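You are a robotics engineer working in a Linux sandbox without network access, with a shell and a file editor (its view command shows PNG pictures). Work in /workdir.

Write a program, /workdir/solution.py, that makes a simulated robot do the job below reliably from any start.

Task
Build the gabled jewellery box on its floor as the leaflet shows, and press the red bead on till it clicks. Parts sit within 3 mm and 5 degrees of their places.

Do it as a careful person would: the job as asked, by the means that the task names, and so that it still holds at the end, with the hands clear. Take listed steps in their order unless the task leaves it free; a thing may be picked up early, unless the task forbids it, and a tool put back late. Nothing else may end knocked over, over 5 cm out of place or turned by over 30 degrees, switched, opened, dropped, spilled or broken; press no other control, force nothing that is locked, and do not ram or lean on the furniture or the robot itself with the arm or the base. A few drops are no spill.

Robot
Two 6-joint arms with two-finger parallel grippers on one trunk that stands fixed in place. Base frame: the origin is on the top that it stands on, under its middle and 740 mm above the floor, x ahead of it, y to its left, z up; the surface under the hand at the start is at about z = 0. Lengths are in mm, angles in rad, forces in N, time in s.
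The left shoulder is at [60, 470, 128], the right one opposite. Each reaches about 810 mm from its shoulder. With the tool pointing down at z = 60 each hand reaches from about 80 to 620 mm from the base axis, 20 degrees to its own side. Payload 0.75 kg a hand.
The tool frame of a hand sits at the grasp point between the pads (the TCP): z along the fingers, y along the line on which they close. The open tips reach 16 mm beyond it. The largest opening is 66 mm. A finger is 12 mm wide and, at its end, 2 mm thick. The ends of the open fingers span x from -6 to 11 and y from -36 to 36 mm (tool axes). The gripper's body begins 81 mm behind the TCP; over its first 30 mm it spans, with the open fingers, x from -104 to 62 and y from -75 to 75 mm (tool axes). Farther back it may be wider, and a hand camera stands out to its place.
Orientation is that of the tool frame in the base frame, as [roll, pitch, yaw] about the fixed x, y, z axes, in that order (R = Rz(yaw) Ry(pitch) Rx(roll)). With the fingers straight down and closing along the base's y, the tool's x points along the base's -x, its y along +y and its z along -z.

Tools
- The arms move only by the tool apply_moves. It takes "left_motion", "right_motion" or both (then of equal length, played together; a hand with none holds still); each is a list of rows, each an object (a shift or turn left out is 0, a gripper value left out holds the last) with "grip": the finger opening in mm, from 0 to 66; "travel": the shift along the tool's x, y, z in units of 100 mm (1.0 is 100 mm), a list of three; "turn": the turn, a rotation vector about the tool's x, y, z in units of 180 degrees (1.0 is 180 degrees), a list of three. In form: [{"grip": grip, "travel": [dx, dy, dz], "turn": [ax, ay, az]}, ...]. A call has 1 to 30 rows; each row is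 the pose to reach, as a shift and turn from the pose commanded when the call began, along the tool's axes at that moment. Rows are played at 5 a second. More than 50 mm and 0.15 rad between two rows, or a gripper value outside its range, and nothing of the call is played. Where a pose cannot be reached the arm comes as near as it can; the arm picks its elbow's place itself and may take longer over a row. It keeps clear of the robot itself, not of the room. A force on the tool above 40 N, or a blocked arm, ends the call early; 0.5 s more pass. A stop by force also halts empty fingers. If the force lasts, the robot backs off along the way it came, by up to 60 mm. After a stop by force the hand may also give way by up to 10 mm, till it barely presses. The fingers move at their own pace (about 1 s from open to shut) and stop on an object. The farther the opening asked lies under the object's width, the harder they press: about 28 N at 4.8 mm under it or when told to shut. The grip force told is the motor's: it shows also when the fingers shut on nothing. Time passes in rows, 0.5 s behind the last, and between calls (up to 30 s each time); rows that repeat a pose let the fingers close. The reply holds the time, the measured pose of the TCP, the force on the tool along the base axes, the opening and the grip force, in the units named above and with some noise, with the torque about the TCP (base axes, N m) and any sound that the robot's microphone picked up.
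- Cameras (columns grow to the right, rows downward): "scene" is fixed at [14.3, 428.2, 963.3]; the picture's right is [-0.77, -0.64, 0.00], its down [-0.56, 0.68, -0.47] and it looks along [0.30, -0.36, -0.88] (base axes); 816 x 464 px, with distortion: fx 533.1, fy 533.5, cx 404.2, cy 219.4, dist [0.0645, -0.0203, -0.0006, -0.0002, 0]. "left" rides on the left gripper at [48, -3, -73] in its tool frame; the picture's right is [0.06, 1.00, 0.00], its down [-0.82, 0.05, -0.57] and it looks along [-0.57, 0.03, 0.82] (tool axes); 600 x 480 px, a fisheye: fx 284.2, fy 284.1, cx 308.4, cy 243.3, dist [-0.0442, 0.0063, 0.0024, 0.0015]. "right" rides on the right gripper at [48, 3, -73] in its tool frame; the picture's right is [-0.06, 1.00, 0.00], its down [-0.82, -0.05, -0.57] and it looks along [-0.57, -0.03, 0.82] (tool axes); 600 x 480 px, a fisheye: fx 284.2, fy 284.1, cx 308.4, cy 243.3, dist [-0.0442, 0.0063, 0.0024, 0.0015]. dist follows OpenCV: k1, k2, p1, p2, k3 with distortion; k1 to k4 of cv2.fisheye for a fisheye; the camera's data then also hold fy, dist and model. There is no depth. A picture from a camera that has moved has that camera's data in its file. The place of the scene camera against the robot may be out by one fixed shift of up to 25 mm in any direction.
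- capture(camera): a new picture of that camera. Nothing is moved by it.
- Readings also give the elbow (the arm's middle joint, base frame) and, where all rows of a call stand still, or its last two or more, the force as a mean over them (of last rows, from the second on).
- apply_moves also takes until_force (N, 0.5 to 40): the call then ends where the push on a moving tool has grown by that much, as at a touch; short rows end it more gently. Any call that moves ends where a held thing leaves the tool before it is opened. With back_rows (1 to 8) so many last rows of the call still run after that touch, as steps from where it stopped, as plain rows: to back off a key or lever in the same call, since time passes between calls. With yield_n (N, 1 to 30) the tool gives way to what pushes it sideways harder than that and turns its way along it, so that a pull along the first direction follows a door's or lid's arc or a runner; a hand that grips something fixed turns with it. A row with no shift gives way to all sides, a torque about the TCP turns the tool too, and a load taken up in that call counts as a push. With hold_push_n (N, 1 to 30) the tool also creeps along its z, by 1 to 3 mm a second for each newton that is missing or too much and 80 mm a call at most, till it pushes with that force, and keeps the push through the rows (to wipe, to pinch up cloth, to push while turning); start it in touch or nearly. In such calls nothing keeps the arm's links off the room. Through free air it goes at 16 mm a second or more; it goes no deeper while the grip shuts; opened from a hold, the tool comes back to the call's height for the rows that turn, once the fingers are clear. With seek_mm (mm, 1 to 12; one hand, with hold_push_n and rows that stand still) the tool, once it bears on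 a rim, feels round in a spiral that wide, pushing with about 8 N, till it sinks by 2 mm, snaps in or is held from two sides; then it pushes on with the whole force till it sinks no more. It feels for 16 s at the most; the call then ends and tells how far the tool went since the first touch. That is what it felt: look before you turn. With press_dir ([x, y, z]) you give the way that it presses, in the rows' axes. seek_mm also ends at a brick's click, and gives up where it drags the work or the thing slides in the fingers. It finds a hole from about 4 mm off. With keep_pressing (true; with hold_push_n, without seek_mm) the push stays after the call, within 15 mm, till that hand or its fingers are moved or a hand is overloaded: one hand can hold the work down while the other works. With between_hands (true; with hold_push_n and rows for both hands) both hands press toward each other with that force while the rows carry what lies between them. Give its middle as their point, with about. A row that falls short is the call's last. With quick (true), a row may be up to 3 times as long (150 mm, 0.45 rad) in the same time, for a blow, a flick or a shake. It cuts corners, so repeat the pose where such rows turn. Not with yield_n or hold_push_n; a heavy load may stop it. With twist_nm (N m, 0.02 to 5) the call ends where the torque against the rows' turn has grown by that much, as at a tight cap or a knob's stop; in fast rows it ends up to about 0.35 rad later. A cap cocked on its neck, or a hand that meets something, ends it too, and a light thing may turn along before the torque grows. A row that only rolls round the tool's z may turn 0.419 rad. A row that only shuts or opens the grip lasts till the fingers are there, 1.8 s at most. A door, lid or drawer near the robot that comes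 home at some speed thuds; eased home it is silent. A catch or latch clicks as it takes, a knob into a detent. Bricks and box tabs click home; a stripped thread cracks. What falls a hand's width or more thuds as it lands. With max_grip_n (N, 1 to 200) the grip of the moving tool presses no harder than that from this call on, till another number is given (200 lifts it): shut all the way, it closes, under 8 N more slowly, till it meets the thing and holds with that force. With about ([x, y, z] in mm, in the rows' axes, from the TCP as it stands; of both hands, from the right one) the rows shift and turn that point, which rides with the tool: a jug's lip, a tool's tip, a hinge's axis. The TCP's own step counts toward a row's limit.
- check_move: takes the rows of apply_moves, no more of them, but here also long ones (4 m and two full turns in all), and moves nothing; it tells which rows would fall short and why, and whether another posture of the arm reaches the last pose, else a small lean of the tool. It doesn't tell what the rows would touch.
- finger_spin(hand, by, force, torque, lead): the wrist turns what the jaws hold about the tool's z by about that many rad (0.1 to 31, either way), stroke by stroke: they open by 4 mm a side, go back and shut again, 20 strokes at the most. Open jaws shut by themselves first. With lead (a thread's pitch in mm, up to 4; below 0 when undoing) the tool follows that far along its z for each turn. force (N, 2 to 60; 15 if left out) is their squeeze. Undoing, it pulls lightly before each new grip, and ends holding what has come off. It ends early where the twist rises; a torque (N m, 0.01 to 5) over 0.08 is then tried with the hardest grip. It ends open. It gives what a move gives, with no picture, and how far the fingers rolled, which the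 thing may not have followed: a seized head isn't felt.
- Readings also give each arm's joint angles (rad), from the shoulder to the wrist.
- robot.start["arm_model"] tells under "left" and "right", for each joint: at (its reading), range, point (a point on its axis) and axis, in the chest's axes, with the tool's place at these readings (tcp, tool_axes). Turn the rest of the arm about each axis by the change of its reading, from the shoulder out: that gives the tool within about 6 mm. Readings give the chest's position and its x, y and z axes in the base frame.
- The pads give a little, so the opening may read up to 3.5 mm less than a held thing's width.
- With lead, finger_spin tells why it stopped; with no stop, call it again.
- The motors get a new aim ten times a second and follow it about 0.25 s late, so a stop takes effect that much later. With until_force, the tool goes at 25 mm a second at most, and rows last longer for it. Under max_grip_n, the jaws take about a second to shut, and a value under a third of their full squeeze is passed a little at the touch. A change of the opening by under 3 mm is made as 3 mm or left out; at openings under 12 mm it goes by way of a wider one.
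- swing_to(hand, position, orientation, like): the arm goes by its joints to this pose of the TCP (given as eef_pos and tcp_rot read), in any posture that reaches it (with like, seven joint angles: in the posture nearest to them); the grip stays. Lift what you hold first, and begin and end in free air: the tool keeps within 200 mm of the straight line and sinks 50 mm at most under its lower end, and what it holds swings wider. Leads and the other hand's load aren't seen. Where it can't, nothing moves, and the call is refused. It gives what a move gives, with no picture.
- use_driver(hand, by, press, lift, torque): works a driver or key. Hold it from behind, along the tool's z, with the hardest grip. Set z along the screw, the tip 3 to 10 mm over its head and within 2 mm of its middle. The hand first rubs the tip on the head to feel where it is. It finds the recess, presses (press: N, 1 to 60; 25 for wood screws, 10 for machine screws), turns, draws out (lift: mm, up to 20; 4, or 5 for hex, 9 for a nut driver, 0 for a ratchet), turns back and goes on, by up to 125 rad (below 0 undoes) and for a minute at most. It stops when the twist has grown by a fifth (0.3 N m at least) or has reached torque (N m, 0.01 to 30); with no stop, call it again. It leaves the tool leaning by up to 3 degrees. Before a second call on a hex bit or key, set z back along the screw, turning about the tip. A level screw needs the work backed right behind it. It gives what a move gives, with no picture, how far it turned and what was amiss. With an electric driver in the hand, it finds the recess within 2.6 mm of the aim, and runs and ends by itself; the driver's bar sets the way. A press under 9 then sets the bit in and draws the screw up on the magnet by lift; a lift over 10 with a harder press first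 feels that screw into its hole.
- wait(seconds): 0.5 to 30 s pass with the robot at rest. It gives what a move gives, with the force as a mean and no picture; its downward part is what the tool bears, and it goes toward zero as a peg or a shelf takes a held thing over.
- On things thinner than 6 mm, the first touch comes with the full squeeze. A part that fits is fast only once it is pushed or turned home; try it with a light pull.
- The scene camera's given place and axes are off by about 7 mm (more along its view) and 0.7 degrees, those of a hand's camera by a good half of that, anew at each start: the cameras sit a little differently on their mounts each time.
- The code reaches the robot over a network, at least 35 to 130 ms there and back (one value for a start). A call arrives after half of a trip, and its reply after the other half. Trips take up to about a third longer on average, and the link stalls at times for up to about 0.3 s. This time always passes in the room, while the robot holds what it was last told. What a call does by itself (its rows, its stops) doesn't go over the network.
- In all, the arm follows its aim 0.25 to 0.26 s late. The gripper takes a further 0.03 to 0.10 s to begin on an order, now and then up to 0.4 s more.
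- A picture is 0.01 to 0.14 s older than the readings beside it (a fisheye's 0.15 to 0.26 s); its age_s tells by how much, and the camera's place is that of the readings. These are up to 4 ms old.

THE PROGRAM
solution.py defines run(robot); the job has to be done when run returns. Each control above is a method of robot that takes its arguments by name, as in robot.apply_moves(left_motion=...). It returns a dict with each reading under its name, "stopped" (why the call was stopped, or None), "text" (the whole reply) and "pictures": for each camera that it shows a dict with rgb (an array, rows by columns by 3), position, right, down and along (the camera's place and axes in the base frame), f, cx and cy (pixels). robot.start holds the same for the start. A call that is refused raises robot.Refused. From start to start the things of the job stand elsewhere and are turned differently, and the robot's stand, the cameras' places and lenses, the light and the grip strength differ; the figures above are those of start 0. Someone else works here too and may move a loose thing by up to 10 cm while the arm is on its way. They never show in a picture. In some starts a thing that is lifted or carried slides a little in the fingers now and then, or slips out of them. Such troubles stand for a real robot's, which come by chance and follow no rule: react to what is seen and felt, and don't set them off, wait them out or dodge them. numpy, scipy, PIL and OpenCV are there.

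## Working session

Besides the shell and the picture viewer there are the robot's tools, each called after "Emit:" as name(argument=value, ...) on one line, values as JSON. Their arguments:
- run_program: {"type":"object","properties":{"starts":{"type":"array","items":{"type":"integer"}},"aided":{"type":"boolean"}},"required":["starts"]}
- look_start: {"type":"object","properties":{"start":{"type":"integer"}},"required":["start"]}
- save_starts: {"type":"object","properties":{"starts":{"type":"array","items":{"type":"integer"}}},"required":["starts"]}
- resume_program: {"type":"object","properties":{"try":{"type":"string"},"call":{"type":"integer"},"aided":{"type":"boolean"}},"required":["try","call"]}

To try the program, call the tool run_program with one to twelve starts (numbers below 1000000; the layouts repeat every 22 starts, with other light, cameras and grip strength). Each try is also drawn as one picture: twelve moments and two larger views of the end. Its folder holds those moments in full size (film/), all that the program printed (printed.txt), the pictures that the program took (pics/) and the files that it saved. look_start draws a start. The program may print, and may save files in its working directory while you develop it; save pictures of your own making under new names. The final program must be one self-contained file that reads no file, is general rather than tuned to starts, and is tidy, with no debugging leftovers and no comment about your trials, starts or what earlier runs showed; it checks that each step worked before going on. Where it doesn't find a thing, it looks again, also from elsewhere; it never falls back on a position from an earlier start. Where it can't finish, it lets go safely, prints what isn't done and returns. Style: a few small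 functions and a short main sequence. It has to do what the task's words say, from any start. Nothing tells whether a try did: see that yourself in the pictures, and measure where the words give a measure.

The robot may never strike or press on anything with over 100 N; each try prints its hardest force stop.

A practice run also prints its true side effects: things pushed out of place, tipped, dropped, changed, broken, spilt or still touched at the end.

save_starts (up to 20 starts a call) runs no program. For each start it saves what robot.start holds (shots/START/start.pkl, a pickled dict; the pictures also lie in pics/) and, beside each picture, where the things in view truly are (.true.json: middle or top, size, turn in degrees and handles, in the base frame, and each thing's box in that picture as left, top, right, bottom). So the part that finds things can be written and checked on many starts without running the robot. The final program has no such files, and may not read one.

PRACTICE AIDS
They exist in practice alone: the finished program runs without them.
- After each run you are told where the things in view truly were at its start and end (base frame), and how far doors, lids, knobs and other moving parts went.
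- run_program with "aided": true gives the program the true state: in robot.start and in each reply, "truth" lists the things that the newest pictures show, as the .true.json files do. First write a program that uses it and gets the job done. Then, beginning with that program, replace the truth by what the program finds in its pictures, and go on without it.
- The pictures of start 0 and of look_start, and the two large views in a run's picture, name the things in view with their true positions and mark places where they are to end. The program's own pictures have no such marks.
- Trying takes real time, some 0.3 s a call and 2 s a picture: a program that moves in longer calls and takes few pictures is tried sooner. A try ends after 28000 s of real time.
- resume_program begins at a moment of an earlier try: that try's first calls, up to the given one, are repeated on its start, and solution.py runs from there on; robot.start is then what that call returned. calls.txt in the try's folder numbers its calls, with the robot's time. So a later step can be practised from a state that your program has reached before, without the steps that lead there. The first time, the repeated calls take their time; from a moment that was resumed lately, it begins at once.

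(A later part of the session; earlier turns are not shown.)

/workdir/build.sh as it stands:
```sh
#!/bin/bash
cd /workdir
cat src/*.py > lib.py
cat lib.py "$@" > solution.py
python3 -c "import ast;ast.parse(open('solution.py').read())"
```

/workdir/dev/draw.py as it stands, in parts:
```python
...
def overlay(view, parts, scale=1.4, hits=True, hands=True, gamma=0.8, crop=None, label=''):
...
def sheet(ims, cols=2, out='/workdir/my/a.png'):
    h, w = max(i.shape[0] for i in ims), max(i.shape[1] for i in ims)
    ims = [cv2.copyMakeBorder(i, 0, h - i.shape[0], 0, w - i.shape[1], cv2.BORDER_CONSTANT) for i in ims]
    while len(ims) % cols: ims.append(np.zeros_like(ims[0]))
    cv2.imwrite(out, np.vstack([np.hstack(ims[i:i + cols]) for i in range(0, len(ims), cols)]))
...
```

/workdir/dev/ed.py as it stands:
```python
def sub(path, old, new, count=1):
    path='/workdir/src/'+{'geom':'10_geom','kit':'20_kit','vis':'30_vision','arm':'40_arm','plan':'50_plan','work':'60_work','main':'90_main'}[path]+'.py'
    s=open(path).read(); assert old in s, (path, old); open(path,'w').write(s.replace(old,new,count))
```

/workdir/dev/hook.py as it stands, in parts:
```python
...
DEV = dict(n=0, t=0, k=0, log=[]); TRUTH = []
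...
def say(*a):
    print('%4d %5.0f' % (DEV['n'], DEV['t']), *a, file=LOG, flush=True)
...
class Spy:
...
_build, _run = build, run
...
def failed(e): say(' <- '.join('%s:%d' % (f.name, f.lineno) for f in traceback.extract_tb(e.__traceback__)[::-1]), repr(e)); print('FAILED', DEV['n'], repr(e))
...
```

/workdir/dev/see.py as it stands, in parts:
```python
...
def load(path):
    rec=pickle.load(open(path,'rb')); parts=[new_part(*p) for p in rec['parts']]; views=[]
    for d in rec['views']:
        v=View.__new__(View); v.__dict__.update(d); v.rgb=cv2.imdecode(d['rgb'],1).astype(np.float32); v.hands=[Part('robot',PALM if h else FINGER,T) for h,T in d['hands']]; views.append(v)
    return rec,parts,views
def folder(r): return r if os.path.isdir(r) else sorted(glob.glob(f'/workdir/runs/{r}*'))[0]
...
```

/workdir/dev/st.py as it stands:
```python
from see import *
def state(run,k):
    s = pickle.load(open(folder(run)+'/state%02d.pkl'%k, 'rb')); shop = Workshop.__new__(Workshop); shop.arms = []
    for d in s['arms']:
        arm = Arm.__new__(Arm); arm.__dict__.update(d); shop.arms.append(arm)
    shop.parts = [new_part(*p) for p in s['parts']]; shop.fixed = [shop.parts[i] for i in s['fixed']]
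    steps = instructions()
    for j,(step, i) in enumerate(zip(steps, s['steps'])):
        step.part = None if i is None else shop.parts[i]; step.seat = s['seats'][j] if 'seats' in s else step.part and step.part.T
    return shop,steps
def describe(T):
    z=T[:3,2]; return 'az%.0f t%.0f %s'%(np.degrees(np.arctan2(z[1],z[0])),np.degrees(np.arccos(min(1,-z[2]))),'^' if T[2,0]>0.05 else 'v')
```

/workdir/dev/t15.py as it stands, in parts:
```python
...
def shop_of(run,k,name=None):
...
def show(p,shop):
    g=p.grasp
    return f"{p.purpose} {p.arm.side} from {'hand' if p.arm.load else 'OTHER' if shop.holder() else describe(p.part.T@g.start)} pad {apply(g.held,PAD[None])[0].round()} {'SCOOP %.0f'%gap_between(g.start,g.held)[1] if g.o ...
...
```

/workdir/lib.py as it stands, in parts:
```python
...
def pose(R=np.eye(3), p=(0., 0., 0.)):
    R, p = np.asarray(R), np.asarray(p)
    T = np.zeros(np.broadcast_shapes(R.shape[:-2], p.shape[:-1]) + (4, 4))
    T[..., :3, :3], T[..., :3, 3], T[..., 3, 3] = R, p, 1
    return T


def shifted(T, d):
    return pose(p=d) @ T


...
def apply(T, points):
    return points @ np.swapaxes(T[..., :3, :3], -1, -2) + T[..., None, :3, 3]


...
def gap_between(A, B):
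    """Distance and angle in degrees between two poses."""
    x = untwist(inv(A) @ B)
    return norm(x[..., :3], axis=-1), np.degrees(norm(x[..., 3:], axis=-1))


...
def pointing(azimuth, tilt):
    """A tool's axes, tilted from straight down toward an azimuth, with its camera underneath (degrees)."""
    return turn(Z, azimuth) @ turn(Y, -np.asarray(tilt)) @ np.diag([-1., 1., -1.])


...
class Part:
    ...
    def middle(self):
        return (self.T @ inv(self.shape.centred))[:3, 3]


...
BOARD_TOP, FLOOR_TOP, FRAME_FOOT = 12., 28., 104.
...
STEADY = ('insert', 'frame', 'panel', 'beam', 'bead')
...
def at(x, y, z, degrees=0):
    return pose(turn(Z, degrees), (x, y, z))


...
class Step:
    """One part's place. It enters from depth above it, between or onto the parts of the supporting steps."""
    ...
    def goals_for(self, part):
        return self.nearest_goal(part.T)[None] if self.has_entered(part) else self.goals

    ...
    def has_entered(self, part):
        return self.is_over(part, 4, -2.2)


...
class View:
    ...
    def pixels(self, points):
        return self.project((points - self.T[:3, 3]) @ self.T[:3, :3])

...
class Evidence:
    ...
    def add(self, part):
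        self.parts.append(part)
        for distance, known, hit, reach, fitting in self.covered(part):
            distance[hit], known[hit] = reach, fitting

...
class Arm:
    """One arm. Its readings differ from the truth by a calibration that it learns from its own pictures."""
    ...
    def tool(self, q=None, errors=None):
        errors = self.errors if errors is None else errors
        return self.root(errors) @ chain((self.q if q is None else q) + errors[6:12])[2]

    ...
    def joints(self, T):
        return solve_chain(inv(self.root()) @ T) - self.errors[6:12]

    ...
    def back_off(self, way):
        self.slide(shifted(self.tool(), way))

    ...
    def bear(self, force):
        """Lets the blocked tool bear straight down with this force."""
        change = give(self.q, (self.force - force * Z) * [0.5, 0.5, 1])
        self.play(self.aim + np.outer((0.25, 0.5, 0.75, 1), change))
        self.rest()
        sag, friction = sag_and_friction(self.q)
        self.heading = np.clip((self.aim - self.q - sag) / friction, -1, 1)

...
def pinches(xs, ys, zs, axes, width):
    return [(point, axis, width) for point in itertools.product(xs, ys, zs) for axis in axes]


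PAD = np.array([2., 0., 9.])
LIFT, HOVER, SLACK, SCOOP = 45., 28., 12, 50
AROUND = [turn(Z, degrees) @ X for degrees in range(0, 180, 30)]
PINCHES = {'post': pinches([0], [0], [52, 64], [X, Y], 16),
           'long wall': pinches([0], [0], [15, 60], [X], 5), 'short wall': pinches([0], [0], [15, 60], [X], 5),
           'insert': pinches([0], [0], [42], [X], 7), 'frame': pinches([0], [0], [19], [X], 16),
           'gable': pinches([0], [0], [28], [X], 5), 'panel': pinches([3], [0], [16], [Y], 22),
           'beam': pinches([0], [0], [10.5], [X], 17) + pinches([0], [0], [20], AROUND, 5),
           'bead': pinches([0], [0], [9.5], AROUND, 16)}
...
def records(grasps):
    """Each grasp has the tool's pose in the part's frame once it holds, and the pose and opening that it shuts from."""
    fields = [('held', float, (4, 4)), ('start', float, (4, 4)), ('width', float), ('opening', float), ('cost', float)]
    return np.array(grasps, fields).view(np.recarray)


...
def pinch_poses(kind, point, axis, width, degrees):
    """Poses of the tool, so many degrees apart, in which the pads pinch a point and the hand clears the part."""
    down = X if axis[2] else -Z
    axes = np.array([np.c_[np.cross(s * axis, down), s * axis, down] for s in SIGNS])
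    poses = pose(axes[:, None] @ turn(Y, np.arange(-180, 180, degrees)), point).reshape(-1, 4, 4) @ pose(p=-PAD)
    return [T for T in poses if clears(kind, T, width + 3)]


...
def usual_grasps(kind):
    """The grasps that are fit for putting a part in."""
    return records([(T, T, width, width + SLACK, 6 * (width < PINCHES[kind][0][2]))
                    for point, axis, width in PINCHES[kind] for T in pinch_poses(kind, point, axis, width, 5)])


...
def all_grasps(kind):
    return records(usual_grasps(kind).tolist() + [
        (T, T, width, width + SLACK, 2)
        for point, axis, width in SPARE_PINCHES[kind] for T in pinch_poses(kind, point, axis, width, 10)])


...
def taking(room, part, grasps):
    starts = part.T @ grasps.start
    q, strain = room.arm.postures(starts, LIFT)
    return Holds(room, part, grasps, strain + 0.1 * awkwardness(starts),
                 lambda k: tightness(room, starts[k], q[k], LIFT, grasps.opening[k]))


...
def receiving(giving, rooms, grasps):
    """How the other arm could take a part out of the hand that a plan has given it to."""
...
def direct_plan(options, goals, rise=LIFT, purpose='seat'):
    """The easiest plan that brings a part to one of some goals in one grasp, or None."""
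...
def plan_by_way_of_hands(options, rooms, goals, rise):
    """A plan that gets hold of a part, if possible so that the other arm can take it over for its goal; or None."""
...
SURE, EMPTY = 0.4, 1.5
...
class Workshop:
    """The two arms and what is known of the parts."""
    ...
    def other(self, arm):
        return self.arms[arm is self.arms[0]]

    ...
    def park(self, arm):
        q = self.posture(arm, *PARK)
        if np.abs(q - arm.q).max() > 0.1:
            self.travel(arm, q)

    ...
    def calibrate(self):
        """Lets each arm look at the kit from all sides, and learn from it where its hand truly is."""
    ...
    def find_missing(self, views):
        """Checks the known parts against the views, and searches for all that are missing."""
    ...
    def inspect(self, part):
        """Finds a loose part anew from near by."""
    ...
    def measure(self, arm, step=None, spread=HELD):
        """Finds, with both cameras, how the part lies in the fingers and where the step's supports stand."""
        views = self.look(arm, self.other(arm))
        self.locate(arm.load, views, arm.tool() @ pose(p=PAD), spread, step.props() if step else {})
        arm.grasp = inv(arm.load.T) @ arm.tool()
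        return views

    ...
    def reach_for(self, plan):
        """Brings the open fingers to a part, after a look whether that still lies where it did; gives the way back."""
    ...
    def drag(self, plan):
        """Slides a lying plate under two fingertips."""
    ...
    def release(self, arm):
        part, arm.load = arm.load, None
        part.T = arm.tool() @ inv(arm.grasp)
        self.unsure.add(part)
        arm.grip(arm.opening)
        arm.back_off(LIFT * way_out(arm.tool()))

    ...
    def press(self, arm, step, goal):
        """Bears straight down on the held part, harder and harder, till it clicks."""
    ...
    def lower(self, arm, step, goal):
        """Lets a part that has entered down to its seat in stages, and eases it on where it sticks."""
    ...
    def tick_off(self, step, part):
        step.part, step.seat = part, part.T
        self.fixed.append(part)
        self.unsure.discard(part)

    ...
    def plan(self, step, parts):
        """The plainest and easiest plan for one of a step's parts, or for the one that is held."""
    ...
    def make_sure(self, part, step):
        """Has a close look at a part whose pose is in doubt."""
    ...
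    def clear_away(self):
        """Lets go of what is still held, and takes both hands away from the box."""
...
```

```bash
cd /workdir/dev && cat see.py | head -60; SKIP="bear" W=190 ./lg 038_start14 15 | head -24; cat > t27.py <<'EOF'
from see import *
ims=[]
for a in sys.argv[1:]:
    run,n=a.split(':'); rec,parts,views=load(folder(run)+'/v%03d.pkl'%int(n))
    part=parts[rec['part']]
    for v in views[:2]:
        P=part.middle()[None]; d=norm(v.T[:3,3]-P[0])
        r=int(284*24/d)
        ims.append(cv2.resize(overlay(v,[],scale=4,hits=False,hands=False,crop=(v.pixels(P)[0],r),label=a[4:],gamma=0.55),(300,300)))
        ims.append(cv2.resize(overlay(v,[part],scale=4,hits=True,hands=True,crop=(v.pixels(P)[0],r),label='',gamma=0.55),(300,300)))
sheet(ims,4)
EOF
export OMP_NUM_THREADS=1; python t27.py 038_start14:158 038_start14:161 038_start14:168 038_start14:209
```

```text
from draw import *
import os
def load(path):
    rec=pickle.load(open(path,'rb')); parts=[new_part(*p) for p in rec['parts']]; views=[]
    for d in rec['views']:
        v=View.__new__(View); v.__dict__.update(d); v.rgb=cv2.imdecode(d['rgb'],1).astype(np.float32); v.hands=[Part('robot',PALM if h else FINGER,T) for h,T in d['hands']]; views.append(v)
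    return rec,parts,views
def folder(r): return r if os.path.isdir(r) else sorted(glob.glob(f'/workdir/runs/{r}*'))[0]
if __name__=='__main__':
    o=dict(a.split('=') for a in sys.argv[2:] if '=' in a); ims=[]; R=float(o.get('r',110)); S=float(o.get('s',2))
    for n in [a for a in sys.argv[2:] if '=' not in a]:
        rec,parts,views=load(folder(sys.argv[1])+'/v%03d.pkl'%int(n)); p=parts[rec['part']]
        for k,v in enumerate(views):
            if 'v' in o and k!=int(o['v']): continue
            c=v.pixels(apply(p.T,np.array([[0,0,float(o['z'])]])) if 'z' in o else p.middle()[None])[0]
            raw='raw' in o
            ims.append(overlay(v,[] if raw else parts,scale=S,hits='hits' in o,hands='hands' in o,crop=(c,R) if R else None,label=f'{n} {v.side}',gamma=float(o.get('g',0.7))))
    sheet(ims,int(o.get('c',2)))
848 STEP 15 bead
850 grip l 66 gap 65.8 moved [-0.2 0.4 -0.6][0.2 0.1 -0.2]
862 v156 INSPECT q0.55 [-219.7 111.3 9.0] up [-0.00 -0.00 1.00] gain [397] cpu 298
862 PLAN seat bead left from [-220 111 9] az-108 t55 pad [0 0 9]  -> [0 0 178] az-90 t55 cost 1.50 cpu 299
863 grip l 28.0 gap 27.9 moved [0.8 -1.3 0.6][-0.2 -0.1 0.0]
867 v157 q0.35 d0.7/0.3  0.71/1.1
868 slide l miss [-0.5 -0.4 0.3][-0.1 -0.0 0.2] F [1 -1 2] gap 27.9
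869 slide l miss [-2.2 1.3 0.4][0.2 0.1 -0.5] F [0 2 10] gap 28.1
870 grip l 0 gap 14.7 moved [-2.4 -0.1 -0.3][-0.1 0.4 0.0]
871 slide l miss [0.7 0.2 -1.1][0.2 -0.1 -0.2] F [-2 1 -4] gap 14.7
874 watch [-180 -61 258] az20 t55
877 v158 q0.37 d1.0/0.4 [1.4 1.8 26.3][0.5 -0.2 -0.0] 0.75/1.2 0.77/1.2
881 v159 q0.26 d0.0/0.0 [3.9 0.2 20.0][-0.3 -0.3 0.4] 0.74/0.9 0.79/1.1
885 v160 q0.34 d1.5/0.3 [-0.2 0.3 12.4][-0.1 -0.2 0.3] 0.65/1.2 0.79/1.0
889 v161 q0.30 d0.1/0.0 [-0.5 0.3 4.3][-0.2 -0.3 0.3] 0.64/1.2 0.77/1.0
890 sink [-0.0 -0.0 -9.3] F [1 -2 7]
893 v162 q0.27 d0.3/0.1 [0.4 -1.1 0.5][-1.0 -0.3 0.5] 0.59/1.9 0.78/1.9
894 stir [-0.7 1.7 -0.5] F [-1 1 5]
897 v163 q0.32 d2.1/3.7 [-0.5 2.7 -0.1][2.7 -0.4 0.4] 0.56/0.7 0.80/0.9
898 stir [0.2 -2.1 -0.5] F [-1 2 5]
901 v164 q0.40 d1.7/3.0 [0.1 3.4 -0.5][5.7 -0.4 0.5] 0.56/1.3 0.77/1.6
902 stir [-0.4 -2.8 -0.5] F [-2 4 6]
905 v165 q0.41 d1.6/1.7 [0.4 3.8 -0.7][7.4 -0.5 0.5] 0.58/1.7 0.76/1.8
909 v166 q0.46 d1.0/0.2 [0.5 8.1 3.3][8.5 -0.3 0.3] 0.71/2.0 0.80/1.4
```

View /workdir/my/a.png

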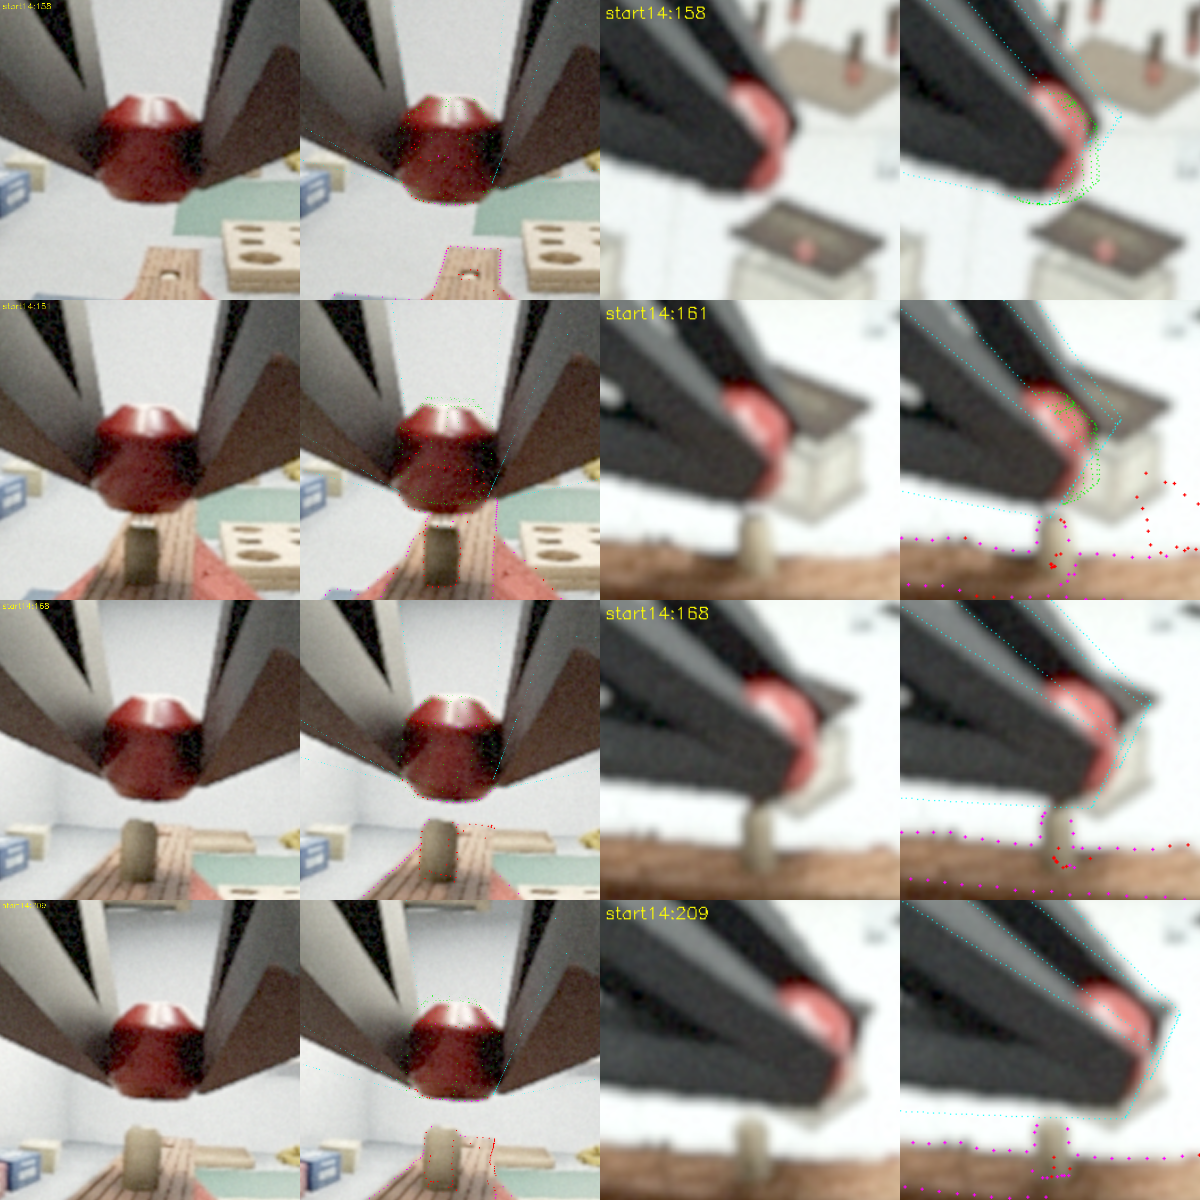

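```bash
cd /workdir/dev && export OMP_NUM_THREADS=1; python t27.py 038_start11:161 038_start11:164 038_start11:165 038_start11:166; cat draw.py | head -50; sed -n 1,207p ../src/10_geom.py | grep -n "ruby\|glare\|sheen\|def shade" 
```

```text
import pickle, json, glob, sys, time
sys.path.insert(0, '/workdir')
from lib import *
np.set_printoptions(precision=2, suppress=True, linewidth=200)
def overlay(view, parts, scale=1.4, hits=True, hands=True, gamma=0.8, crop=None, label=''):
    im = cv2.resize((255 * (np.clip(view.rgb[:, :, ::-1], 0, 255) / 255.) ** gamma).astype(np.uint8), None, fx=scale, fy=scale, interpolation=cv2.INTER_CUBIC)
    for p in parts + (view.hands if hands else []):
        sh = p.shape; A, B = sh.corners[sh.edges[:, 0]], sh.corners[sh.edges[:, 1]]
        n = np.clip(norm(B - A, axis=1) / 0.8, 2, 300).astype(int); e = np.repeat(np.arange(len(n)), n); fr = (np.arange(len(e)) - np.repeat(np.cumsum(n) - n, n) + 0.5) / n[e]
        W = apply(p.T, A[e] + fr[:, None] * (B - A)[e]); uv = view.pixels(W); ok = view.shows(uv); W = W[ok]; uv = uv[ok]
        if not len(W): continue
        d = norm(W - view.T[:3, 3], axis=1)
        vis = trace(parts + view.hands, view.T[:3, 3], unit(W - view.T[:3, 3]))[0] > d - 0.3
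        u = ((uv[vis] + 0.5) * scale - 0.5).round().astype(int); im[u[:, 1], u[:, 0]] = (255, 255, 0) if p.kind == 'robot' else (0, 255, 0)
    if hits and hasattr(view, 'edges') and 'found' in view.edges:
        for h, g in zip(view.edges['found'], view.edges['good']):
            cv2.circle(im, tuple(((h + 0.5) * scale - 0.5).round().astype(int).tolist()), 1, (255, 0, 255) if g else (0, 0, 255), -1)
    if crop is not None:
        c, r = (np.array(crop[0]) * scale).astype(int), int(crop[1] * scale)
        im = cv2.copyMakeBorder(im, r, r, r, r, cv2.BORDER_CONSTANT); c = np.clip(c, 0, np.array(im.shape[1::-1]) - 2 * r); im = im[c[1]:c[1] + 2 * r, c[0]:c[0] + 2 * r]
    im = im[::-1, ::-1].copy()
    cv2.putText(im, label, (4, 16), 0, 0.5, (0, 255, 255), 1)
    return im
def sheet(ims, cols=2, out='/workdir/my/a.png'):
    h, w = max(i.shape[0] for i in ims), max(i.shape[1] for i in ims)
    ims = [cv2.copyMakeBorder(i, 0, h - i.shape[0], 0, w - i.shape[1], cv2.BORDER_CONSTANT) for i in ims]
    while len(ims) % cols: ims.append(np.zeros_like(ims[0]))
    cv2.imwrite(out, np.vstack([np.hstack(ims[i:i + cols]) for i in range(0, len(ims), cols)]))
def truth(s):
    return json.load(open(f'/workdir/shots/{s}/pics/000_scene.true.json'))['things']
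104:             'ruby': [(180, 55, 50), (70, 16, 15)], 'sheen': [(190, 110, 105), (92, 56, 54)],
106:             'glare': [(190, 70, 65), (70, 16, 15)]}
111:def shade(kind, normal):
```

View /workdir/my/a.png

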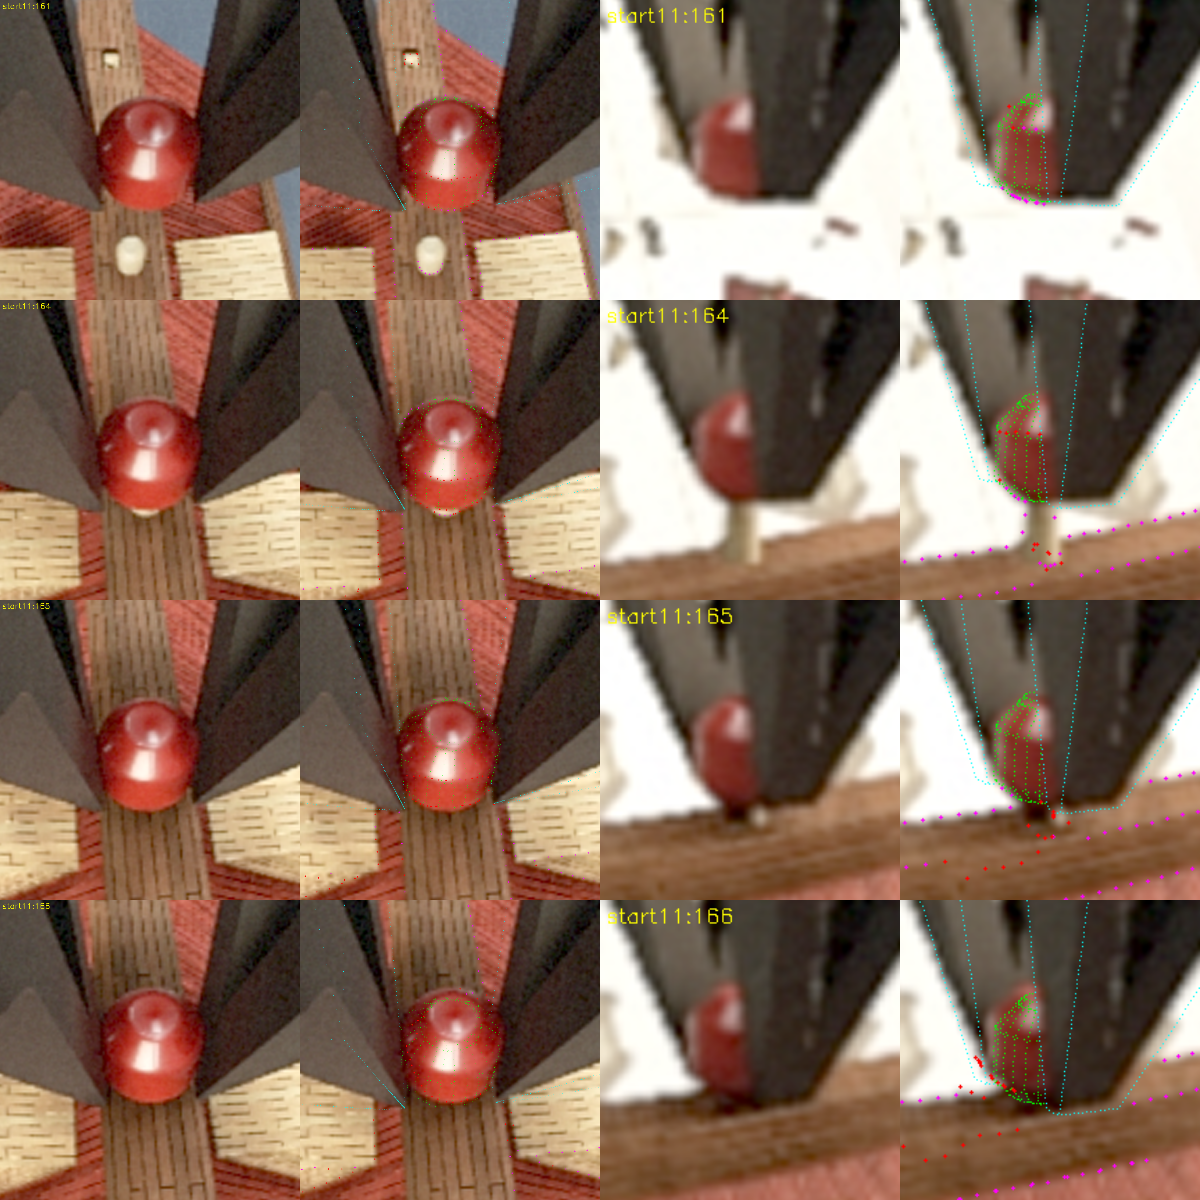

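```bash
cd /workdir
sed -n 1,100p src/10_geom.py; cat dev/ed.py; cat dev/x_drop.py | head -30; cat dev/cfg.py
```

```text
"""Builds the gabled jewellery box and presses its bead on.

The world frame is that of the kit: its origin lies on the table under the middle of the box's floor.
Each arm calibrates itself against the kit, and each part is measured in the fingers by both hand
cameras before it is put in. Lengths are in mm, angles in rad unless they are named degrees.
"""
import contextlib
import functools
import itertools

import cv2
import numpy as np
from numpy.linalg import inv, norm
from scipy.ndimage import gaussian_filter
from scipy.optimize import least_squares
from scipy.sparse.csgraph import dijkstra
from scipy.spatial import ConvexHull, cKDTree
from scipy.spatial.transform import Rotation

X, Y, Z = np.eye(3)
SIGNS = (-1, 1)
RANDOM = np.random.default_rng(0)


# ---------------------------------------------------------------- poses

def pose(R=np.eye(3), p=(0., 0., 0.)):
    R, p = np.asarray(R), np.asarray(p)
    T = np.zeros(np.broadcast_shapes(R.shape[:-2], p.shape[:-1]) + (4, 4))
    T[..., :3, :3], T[..., :3, 3], T[..., 3, 3] = R, p, 1
    return T


def shifted(T, d):
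    return pose(p=d) @ T


def spin(vector):
    vector = np.array(vector, float)
    return Rotation.from_rotvec(vector.reshape(-1, 3)).as_matrix().reshape(vector.shape + (3,))


def turn(axis, degrees):
    angle, cross = np.radians(degrees)[..., None, None], np.cross(np.eye(3), axis)
    return np.eye(3) + np.sin(angle) * cross + (1 - np.cos(angle)) * (cross @ cross)


def twist(x):
    """The pose for a shift and a rotation vector."""
    x = np.asarray(x, float)
    return pose(spin(x[..., 3:]), x[..., :3])


def untwist(T):
    vector = Rotation.from_matrix(T[..., :3, :3].reshape(-1, 3, 3)).as_rotvec()
    return np.concatenate([T[..., :3, 3], vector.reshape(T.shape[:-2] + (3,))], -1)


def apply(T, points):
    return points @ np.swapaxes(T[..., :3, :3], -1, -2) + T[..., None, :3, 3]


def unit(v):
    return v / (norm(v, axis=-1, keepdims=True) + 1e-12)


def thinned(points, spacing):
    return points[np.unique((points / spacing).round(), axis=0, return_index=True)[1]]


def farthest_first(points, count):
    """Indices of some points, each as far as can be from those before it."""
    order, gaps = [], np.full(len(points), np.inf)
    for _ in range(count):
        order.append(gaps.argmax())
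        gaps = np.minimum(gaps, norm(points - points[order[-1]], axis=1))
    return order


def gap_between(A, B):
    """Distance and angle in degrees between two poses."""
    x = untwist(inv(A) @ B)
    return norm(x[..., :3], axis=-1), np.degrees(norm(x[..., 3:], axis=-1))


def between(A, B, shares):
    """Poses along the straight way from A to B."""
    x = np.multiply.outer(shares, untwist(inv(A) @ B))
    return A @ twist(x)


def pointing(azimuth, tilt):
    """A tool's axes, tilted from straight down toward an azimuth, with its camera underneath (degrees)."""
    return turn(Z, azimuth) @ turn(Y, -np.asarray(tilt)) @ np.diag([-1., 1., -1.])


# ---------------------------------------------------------------- shapes

MATERIALS = {'table': [(170, 172, 170), (170, 172, 170)], 'blue': [(84, 100, 114), (50, 42, 34)],
             'brown': [(138, 90, 60), (48, 25, 14)], 'pale': [(215, 188, 145), (118, 86, 52)],
def sub(path, old, new, count=1):
    path='/workdir/src/'+{'geom':'10_geom','kit':'20_kit','vis':'30_vision','arm':'40_arm','plan':'50_plan','work':'60_work','main':'90_main'}[path]+'.py'
    s=open(path).read(); assert old in s, (path, old); open(path,'w').write(s.replace(old,new,count))

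# ---- practice: let parts fall on their way, then recover them up to the hover
class Ready(Exception): pass
def drop_on_way(shop, plan, step, rng):
    arm = plan.arm; home = DEV['home']; hover = shifted(plan.goal, (step.depth + HOVER) * Z)
    qs = np.linspace(arm.joints(home @ arm.grasp), arm.joints(hover @ arm.grasp), 21)
    for _ in range(30):
        q = qs[rng.integers(3, 17)]; q = arm.joints(shifted(arm.tool(q), rng.uniform((-25, -25, 10), (25, 25, 50))))
        if arm.strain(q) < np.inf and shop.room(arm).clearance_at(q, shop.bulk(arm)) > 15 and shop.route(arm, q): break
    shop.travel(arm, q); say('DROP at', fmt(arm.load.middle(), 0)); arm.grip(40); raise Trouble('left the tool (practice)')
def run(robot):
    robot = Spy(robot); rng = np.random.default_rng(SEED + int(abs(robot.start['right_eef_pos'][0]) * 10))
    try:
        if RESUME: shop, steps = restore(robot, RESUME)
        else: shop, steps = Workshop(robot), instructions(); shop.find_missing(shop.calibrate())
        DEV['steps'] = steps
        for k, drops in DROPS:
            step = steps[k]; step.supports = (); state = dict(left=drops); step.efforts = step.searches = 0; DEV['home'] = None
            keep_parts = [p for p in shop.parts if p.kind == step.kind and p not in shop.fixed]
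            def carry_out(plan, step):
                if DEV['home'] is None: DEV['home'] = shifted(plan.part.T, 60 * Z); DEV['place'] = plan.part.T; DEV['others'] = [p for p in keep_parts if p is not plan.part]; shop.fixed += DEV['others']
                Workshop.carry_out(shop, plan, step)
            def put_in(plan, step):
                shop.park(shop.other(plan.arm))
                if state['left'] < drops: say('RECOVERED', step.kind, 'efforts', step.efforts); print('ok', step.kind, step.efforts, end='; ')
                if state['left'] == 0: raise Ready
                state['left'] -= 1; step.efforts = step.searches = 0; drop_on_way(shop, plan, step, rng)
            shop.put_in, shop.carry_out = put_in, carry_out
            try: _build(shop, [step])
            except Ready: pass
RESUME, LAST, STOP, MOST = None, 16, False, 30
SEED, DROPS = 1, [(4, 1), (6, 1), (10, 1), (0, 1), (7, 1)]
```

```bash
cd /workdir/dev && grep -ho "heard: [a-z ,]*" ../runs/03*/log.txt | sort | uniq -c; cp -r ../src ../old/src_b; cat > e1.py <<'EOF'
from ed import sub
sub('kit', "at(0, 0, FRAME_FOOT + 66.4), 10.5, [beam]", "at(0, 0, FRAME_FOOT + 67.9), 9, [beam]")
sub('plan', "'bead': pinches([0], [0], [9.5], AROUND, 16)}", "'bead': pinches([0], [0], [12.5], AROUND, 16)}")
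sub('plan', "    'bead': []}", "    'bead': pinches([0], [0], [8, 12.5], AROUND, 16)}")
sub('plan', '''    """The grasps that are fit for putting a part in."""
    return records([(T, T, width, width + SLACK, 6 * (width < PINCHES[kind][0][2]))
                    for point, axis, width in PINCHES[kind] for T in pinch_poses(kind, point, axis, width, 5)])
''', '''    """The grasps that are fit for putting a part in. Fingers that come from the side would hide the bead."""
    return records([(T, T, width, width + SLACK, 6 * (width < PINCHES[kind][0][2]))
                    for point, axis, width in PINCHES[kind] for T in pinch_poses(kind, point, axis, width, 5)
                    if kind != 'bead' or T[2, 2] < -0.85])
''')
sub('plan', '''def is_usual(kind, held):
    return min(norm(apply(held, PAD[None]) - point) for point, _, _ in PINCHES[kind]) < 12
''', '''def straddles():
    """Poses in which the fingertips, a little apart, stand on the shoulder of the bead, across the ridge."""
    poses = [pose(pointing(azimuth, tilt), 15 * Z) @ pose(p=(-2, 0, -16)) for azimuth in (-90, 90) for tilt in range(0, 31, 5)]
    return records([(T, T, 0, 9, 10 * (1 + T[2, 2])) for T in poses])


def is_usual(kind, held):
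    distance, degrees = gap_between(held @ pose(p=PAD), usual_grasps(kind).held @ pose(p=PAD))
    return ((distance < 12) & (degrees < 18)).any()
''')
sub('plan', '''    yield direct_plan(options, step.goals_for(part), rise)
''', '''    yield part.kind == 'bead' and step.has_entered(part) and plan_to_press(rooms, part)
    yield direct_plan(options, step.goals_for(part), rise)
''')
sub('plan', '''def plans_from_rest(''', '''def plan_to_press(rooms, part):
    part.T = pose(p=part.T[:3, 3])
    return direct_plan([taking(room, part, straddles()) for room in rooms], part.T[None], purpose='press')


def plans_from_rest(''')
sub('plan', '''    yield plan_by_way_of_hands([receiving(kept, rooms, all_grasps(part.kind))], rooms, step.goals, rise)
''', '''    yield plan_by_way_of_hands([receiving(kept, rooms, all_grasps(part.kind))], rooms, step.goals, rise)
    yield part.kind in STEADY and direct_plan(options, step.goals, rise)
''')
sub('plan', "and what for: to seat, put down, drag, or just hold it.", "and what for: to seat, put down, drag, press or hold it.")
sub('work', '''        entered, arm.clicked = step.has_entered(part), False
        if not entered:
''', '''        entered = step.has_entered(part)
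        if not entered:
            arm.clicked = self.other(arm).clicked = False
''')
sub('work', '''        (self.press if step.kind == 'bead' else self.lower)(arm, step, goal)
        self.release(arm)
        if step.kind == 'bead' and arm.clicked:
            return self.tick_off(step, part)
''', '''        self.lower(arm, step, goal)
        self.release(arm)
''')
sub('work', '''    def press(self, arm, step, goal):
        """Bears straight down on the held part, harder and harder, till it clicks."""
        for force in (6, 10, 14, 18, 22, 25, 28, 30, 32):
            arm.bear(force)
            if arm.clicked and force > 12:
                break
        arm.bear(8)
        arm.bear(2)
        with contextlib.suppress(Lost):
            self.measure(arm, step)
''', '''    def press(self, plan, step):
        """Bears straight down on the bead, harder and harder, till it clicks or the fingertips slip off."""
        arm = plan.arm
        self.park(self.other(arm))
        self.reach_for(plan)
        self.unsure.add(plan.part)
        for force in (3, 6, 10, 14, 18, 22, 25, 28, 31):
            arm.bear(force)
            if arm.clicked or gap_between(arm.tool(), plan.part.T @ plan.grasp.held)[0] > 7:
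                break
        arm.bear(force / 3)
        arm.bear(1)
        arm.back_off(LIFT * Z)
        if arm.clicked:
            self.tick_off(step, plan.part)
''')
sub('work', '''but a bead that has not clicked only after more tries."""''', '''and the bead only if it has clicked."""''')
sub('work', '''        if max(distance / 2.4, degrees / 4) > 1 + step.misfits / 20 or (step.kind == 'bead' and step.misfits < 4):
            step.misfits += 1
            return
''', '''        silent = step.kind == 'bead' and not any(arm.clicked for arm in self.arms)
        if silent or max(distance / 2.4, degrees / 4) > 1 + step.misfits / 20:
            step.misfits += 1
            return
''')
sub('work', '''            return self.drag(plan)
''', '''            return self.drag(plan)
        if plan.purpose == 'press':
            return self.press(plan, step)
''')
sub('work', "expected, fits = part.T, [(0.6 * SURE, {", "expected, fits = part.T, [(SURE * (0.3 if part.kind == 'bead' else 0.6), {")
EOF
python e1.py; cd ..; ./build.sh; cat dev/t15.py; cat dev/t16.py | head -40
```

```text
      3 heard: snap
      5 heard: thud
      3 heard: thud 
      2 heard: thud, thud
      1 heard: thud, thud 
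from st import *
import importlib.util
def shop_of(run,k,name=None):
    s = pickle.load(open(folder(run)+'/'+(name or 'state%02d.pkl'%k), 'rb')); shop = Workshop.__new__(Workshop); shop.arms = []
    shop.parts = [new_part(*p) for p in s['parts']]; shop.fixed = [shop.parts[i] for i in s['fixed']]; shop.unsure=set(); shop.strays=set()
    for d in s['arms']:
        arm = Arm.__new__(Arm); arm.__dict__.update(dict(opening=66,setbacks=0),**d); shop.arms.append(arm); arm.load=None if arm.load is None else shop.parts[arm.load]
    steps = instructions()
    for j,(step, i) in enumerate(zip(steps, s['steps'])):
        step.part = None if i is None else shop.parts[i]; step.seat = s['seats'][j] if 'seats' in s else step.part and step.part.T
    return shop,steps
def show(p,shop):
    g=p.grasp
    return f"{p.purpose} {p.arm.side} from {'hand' if p.arm.load else 'OTHER' if shop.holder() else describe(p.part.T@g.start)} pad {apply(g.held,PAD[None])[0].round()} {'SCOOP %.0f'%gap_between(g.start,g.held)[1] if g.opening==SCOOP else ''} "+('' if p.goal is None else f"-> {new_part(p.part.kind,p.goal).middle().round()} {describe(p.goal@g.held)}")+f" c{p.cost:.2f}"
if __name__=='__main__':
    for kind in PINCHES:
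        t=time.time(); print(kind,len(usual_grasps(kind)),len(all_grasps(kind)),len(scoops(kind)),'%.1fs'%(time.time()-t))
    for k in range(16):
        shop,steps=shop_of(sys.argv[1],k); step=steps[k]; t=time.time()
        parts=[p for p in shop.parts if p.kind==step.kind and p not in shop.fixed]
        p=shop.plan(step,parts); t=time.time()-t
        can=[direct_plan([Holds(Room(a,shop.without(p.part)),p.part,usual_grasps(step.kind))],step.goals,step.depth+HOVER) for a in shop.arms]
        print(k,step.kind,show(p,shop),'%.1fs'%t,['%.1f'%c.cost if c else '-' for c in can])
"""plan-only recovery: t16.py RUN STEP N"""
from t15 import *
rng=np.random.default_rng(int(sys.argv[4]) if len(sys.argv)>4 else 0); k=int(sys.argv[2]); V=len(sys.argv)>5
LASTQ=[]; _r=Room.route
def route(self,goal,load):
    r=_r(self,goal,load); a=self.arm
    if r is None: LASTQ.append([(q.round(2),[round(t.query(P)[0].min()) for P in (apply(a.tool(q),load),a.forearm(q)) for t in (self.things,self.robot,self.own_base)]) for q in (a.q,goal)])
    return r
Room.route=route
def lay(shop,part):
    room=Room(shop.arms[0],shop.without(part))
    while True:
        A=attitudes(part.kind); R=turn(Z,rng.uniform(0,360))@A[rng.integers(len(A))]
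        if part.kind in PLATES and rng.random()<.5: R=turn(X,180)@R
        lo,hi=(-330,0) if part.kind in PLATES else (-250,350)
        T=pose(R,(rng.uniform(-200,90),rng.uniform(lo,hi),0))@pose(p=-(part.shape.low+part.shape.high)/2); P=apply(T,part.shape.points); g=ground(P)
        if np.ptp(g)>0 or g.max()>12: continue
        T=shifted(T,(g-P[:,2]).max()*Z); P=apply(T,part.shape.points); P=P[P[:,2]>g.max()+3]
        if room.things.query(P)[0].min()>2.6: return T
for trial in range(int(sys.argv[3])):
    shop,steps=shop_of(sys.argv[1],k); step=steps[k]
    for a in shop.arms: a.q=shop.posture(a,*PARK); a.gap=66; a.swing=lambda q,a=a: setattr(a,'q',q)
    part=[p for p in shop.parts if p.kind==step.kind and p not in shop.fixed][0]; part.T=lay(shop,part); t=time.time(); out=[]
    line=f'{part.kind} {part.middle().round()} up {part.T[2,:3].round(1)}:'
    try:
      for it in range(7):
        p=shop.plan(step,[part]); out.append(show(p,shop) if V else p.purpose+('H' if p.meeting is not None else 'S' if p.grasp.opening==SCOOP else '')+p.arm.side[0]+' %.1f'%p.cost); arm,giver=p.arm,shop.holder()
        if not arm.load:
            shop.park(arm if giver else shop.other(arm))
            if giver: shop.travel(giver,giver.joints(p.meeting@giver.grasp))
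            T=part.T@p.grasp.start; way=-T[:3,2] if giver else way_out(T); arm.gap=p.grasp.opening; shop.travel(arm,arm.joints(shifted(T,LIFT*way)))
            if p.purpose=='drag': part.T=p.goal; arm.q=arm.joints(shifted(p.goal@p.grasp.held,LIFT*Z)); continue
            arm.load,arm.grasp,arm.gap,arm.opening=part,p.grasp.held,p.grasp.width,p.grasp.width+SLACK
            arm.q=arm.joints(T if giver else shifted(T,(LIFT+30*(p.grasp.opening==SCOOP))*Z)); part.T=arm.tool()@inv(arm.grasp)
            if giver: giver.load=None; giver.q=giver.joints(giver.tool()@pose(p=-LIFT*Z))
        shop.park(shop.other(arm))
        if p.purpose=='seat': shop.travel(arm,arm.joints(shifted(p.goal,(step.depth+HOVER)*Z)@arm.grasp)); break
        if p.purpose=="put down": shop.travel(arm,arm.joints(shifted(p.goal,LIFT*Z)@arm.grasp)); arm.load=None; part.T=p.goal
        else: shop.travel(arm,arm.joints(meeting_places(shop.room(arm),part,arm.grasp,40)[0][0]@arm.grasp))
    except Trouble as e: import traceback; out.append('!! '+str(e)+str([f.lineno for f in traceback.extract_tb(e.__traceback__)][:1])); pickle.dump(LASTQ,open('/tmp/q.pkl','wb')); print(LASTQ[-1:])
```

```bash
cd /workdir/dev && export OMP_NUM_THREADS=1; cat > t28.py <<'EOF'
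from t15 import *
for run in sys.argv[1:]:
    shop,steps=shop_of(run,15); step=steps[15]; t=time.time()
    part=[p for p in shop.parts if p.kind=='bead'][0]; out=[]
    for it in range(5):
        p=shop.plan(step,[part]); out.append(show(p,shop)); arm=p.arm
        if p.purpose=='press': break
        if p.purpose=='hold':
            arm.load,arm.grasp,arm.gap,arm.opening=part,p.grasp.held,16,28; part.T=shifted(part.T,50*Z); arm.q=arm.joints(part.T@arm.grasp); continue
        arm.load=None; part.T=p.goal
    print(run,'%.1fs'%(time.time()-t),*out,sep='\n   ')
EOF
python t28.py 038_start10 038_start11 038_start14 038_start17 030_start5 030_start6 030_start12 026_start4 2>&1 | tail -50
```

```text
038_start10
   0.4s
   seat left from az-132 t31 v pad [ 0.  0. 12.]  -> [  0.   0. 180.] az-60 t30 v c1.20
   press right from az90 t15 v pad [-0. -2. 22.]  -> [  0.   0. 180.] az90 t15 v c0.87
038_start11
   0.5s
   seat right from az78 t15 v pad [ 0.  0. 12.]  -> [  0.   0. 180.] az90 t15 v c0.46
   press right from az90 t10 v pad [-0. -1. 22.]  -> [  0.   0. 180.] az90 t10 v c0.84
038_start14
   0.3s
   seat right from az93 t15 v pad [ 0.  0. 12.]  -> [  0.   0. 180.] az90 t15 v c0.11
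   press right from az90 t10 v pad [-0. -1. 22.]  -> [  0.   0. 180.] az90 t10 v c0.78
038_start17
   0.2s
   seat left from az-7 t30 v pad [ 0.  0. 12.]  -> [  0.   0. 180.] az-60 t30 v c1.11
   press right from az90 t15 v pad [-0. -2. 22.]  -> [  0.   0. 180.] az90 t15 v c0.79
030_start5
   0.2s
   seat left from az-99 t30 v pad [ 0.  0. 12.]  -> [  0.   0. 180.] az-60 t30 v c1.01
   press right from az90 t10 v pad [-0. -1. 22.]  -> [  0.   0. 180.] az90 t10 v c0.76
030_start6
   0.3s
   seat right from az38 t29 v pad [ 0.  0. 12.]  -> [  0.   0. 180.] az90 t30 v c0.43
   press right from az90 t10 v pad [-0. -1. 22.]  -> [  0.   0. 180.] az90 t10 v c0.72
030_start12
   2.4s
   put down left from az94 t1 v pad [ 0.  0. 12.]  -> [-130.  100.   20.] az0 t0 v c1.11
   seat right from az60 t20 v pad [ 0.  0. 13.]  -> [  0.   0. 180.] az90 t20 v c0.69
   press right from az90 t15 v pad [-0. -2. 22.]  -> [  0.   0. 180.] az90 t15 v c1.29
Traceback (most recent call last):
  File "/workdir/dev/t28.py", line 3, in <module>
    shop,steps=shop_of(run,15); step=steps[15]; t=time.time()
               ~~~~~~~^^^^^^^^
  File "/workdir/dev/t15.py", line 4, in shop_of
    s = pickle.load(open(folder(run)+'/'+(name or 'state%02d.pkl'%k), 'rb')); shop = Workshop.__new__(Workshop); shop.arms = []
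                    ~~~~^^^^^^^^^^^^^^^^^^^^^^^^^^^^^^^^^^^^^^^^^^^^^^^^^^^
FileNotFoundError: [Errno 2] No such file or directory: '/workdir/runs/026_start4/state15.pkl'
```

```bash
cd /workdir/dev && python - <<'EOF'
import json,glob
for s in range(20):
    seen={}
    for f in glob.glob(f'/workdir/shots/{s}/pics/*.true.json'):
        for t in json.load(open(f))['things']:
            if 'beam' in t['name'] or 'bead' in t['name']: seen[t['name']]={k:v for k,v in t.items() if k in('middle','top','size','turn','tilt')}
    print(s,seen)
EOF
```

```text
0 {'ridge beam': {'size': [176.0, 17.0, 21.0], 'tilt': 0}, 'ridge bead': {'size': [16.0, 16.0, 16.0], 'tilt': 0}}
1 {'ridge beam': {'size': [176.0, 17.0, 21.0], 'tilt': 7}, 'ridge bead': {'size': [16.0, 16.0, 16.0], 'tilt': 0}}
2 {'ridge beam': {'size': [176.0, 17.0, 21.0], 'tilt': 11}, 'ridge bead': {'size': [16.0, 16.0, 16.0], 'tilt': 0}}
3 {'ridge beam': {'size': [176.0, 17.0, 21.0], 'tilt': 8}, 'ridge bead': {'size': [16.0, 16.0, 16.0], 'tilt': 0}}
4 {'ridge beam': {'size': [176.0, 17.0, 21.0], 'tilt': 7}, 'ridge bead': {'size': [16.0, 16.0, 16.0], 'tilt': 0}}
5 {'ridge beam': {'size': [176.0, 17.0, 21.0], 'tilt': 0}, 'ridge bead': {'size': [16.0, 16.0, 16.0], 'tilt': 0}}
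6 {'ridge beam': {'size': [176.0, 17.0, 21.0], 'tilt': 14}, 'ridge bead': {'size': [16.0, 16.0, 16.0], 'tilt': 0}}
7 {'ridge beam': {'size': [176.0, 17.0, 21.0], 'tilt': 8}, 'ridge bead': {'size': [16.0, 16.0, 16.0], 'tilt': 0}}
8 {'ridge beam': {'size': [176.0, 17.0, 21.0], 'tilt': 8}, 'ridge bead': {'size': [16.0, 16.0, 16.0], 'tilt': 0}}
9 {'ridge beam': {'size': [176.0, 17.0, 21.0], 'tilt': 0}, 'ridge bead': {'size': [16.0, 16.0, 16.0], 'tilt': 0}}
10 {'ridge beam': {'size': [176.0, 17.0, 21.0], 'tilt': 7}, 'ridge bead': {'size': [16.0, 16.0, 16.0], 'tilt': 0}}
11 {'ridge beam': {'size': [176.0, 17.0, 21.0], 'tilt': 5}, 'ridge bead': {'size': [16.0, 16.0, 16.0], 'tilt': 0}}
12 {'ridge beam': {'size': [176.0, 17.0, 21.0], 'tilt': 0}, 'ridge bead': {'size': [16.0, 16.0, 16.0], 'tilt': 87}}
13 {'ridge beam': {'size': [176.0, 17.0, 21.0], 'tilt': 0}, 'ridge bead': {'size': [16.0, 16.0, 16.0], 'tilt': 0}}
14 {'ridge beam': {'size': [176.0, 17.0, 21.0], 'tilt': 0}, 'ridge bead': {'size': [16.0, 16.0, 16.0], 'tilt': 0}}
15 {'ridge beam': {'size': [176.0, 17.0, 21.0], 'tilt': 15}, 'ridge bead': {'size': [16.0, 16.0, 16.0], 'tilt': 0}}
16 {'ridge beam': {'size': [176.0, 17.0, 21.0], 'tilt': 7}, 'ridge bead': {'size': [16.0, 16.0, 16.0], 'tilt': 0}}
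17 {'ridge beam': {'size': [176.0, 17.0, 21.0], 'tilt': 6}, 'ridge bead': {'size': [16.0, 16.0, 16.0], 'tilt': 0}}
18 {'ridge beam': {'size': [176.0, 17.0, 21.0], 'tilt': 11}, 'ridge bead': {'size': [16.0, 16.0, 16.0], 'tilt': 0}}
19 {'ridge beam': {'size': [176.0, 17.0, 21.0], 'tilt': 0}, 'ridge bead': {'size': [16.0, 16.0, 16.0], 'tilt': 0}}
```

```bash
cd /workdir && cat > dev/x_bead2.py <<'EOF'

def run(robot):
    global straddles
    robot = Spy(robot)
    def variant(gap, z, tilts):
        def poses():
            P = [pose(pointing(azimuth, tilt), z * Z) @ pose(p=(-2, 0, -16)) for azimuth in range(0, 360, 15) for tilt in tilts]
            return records([(T, T, 0, gap, 0) for T in P])
        return poses
    try:
        shop = Workshop(robot); shop.find_missing(shop.calibrate())
        beam = [p for p in shop.parts if p.kind == 'beam'][0]; shop.inspect(beam)
        under = Step('beam', beam.T, 10); under.part, under.seat = beam, beam.T; shop.fixed.append(beam)
        step = Step('bead', beam.T @ at(0, 0, 12), 9, [under], range(0, 360, 30)); DEV['steps'] = [step]
        straddles = variant(9, 15, [15])
        _build(shop, [step]); print('clicked', DEV['n'], end='; ')
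        bead = step.part; shop.fixed.remove(bead)
        bear = Arm.bear
        def deaf(arm, f): bear(arm, f); arm.clicked = False
        Arm.bear = deaf
        for gap, z, tilt in ((9, 15, 20), (0, 16, 15)):
            say('VARIANT', gap, tilt); straddles = variant(gap, z, [tilt]); shop.make_sure(bead, step); shop.press(shop.plan(step, [bead]), step)
        shop.clear_away()
    except Exception as e: failed(e)
EOF
./build.sh dev/cfg.py dev/hook.py dev/x_bead2.py
```

```text
(no output)
```

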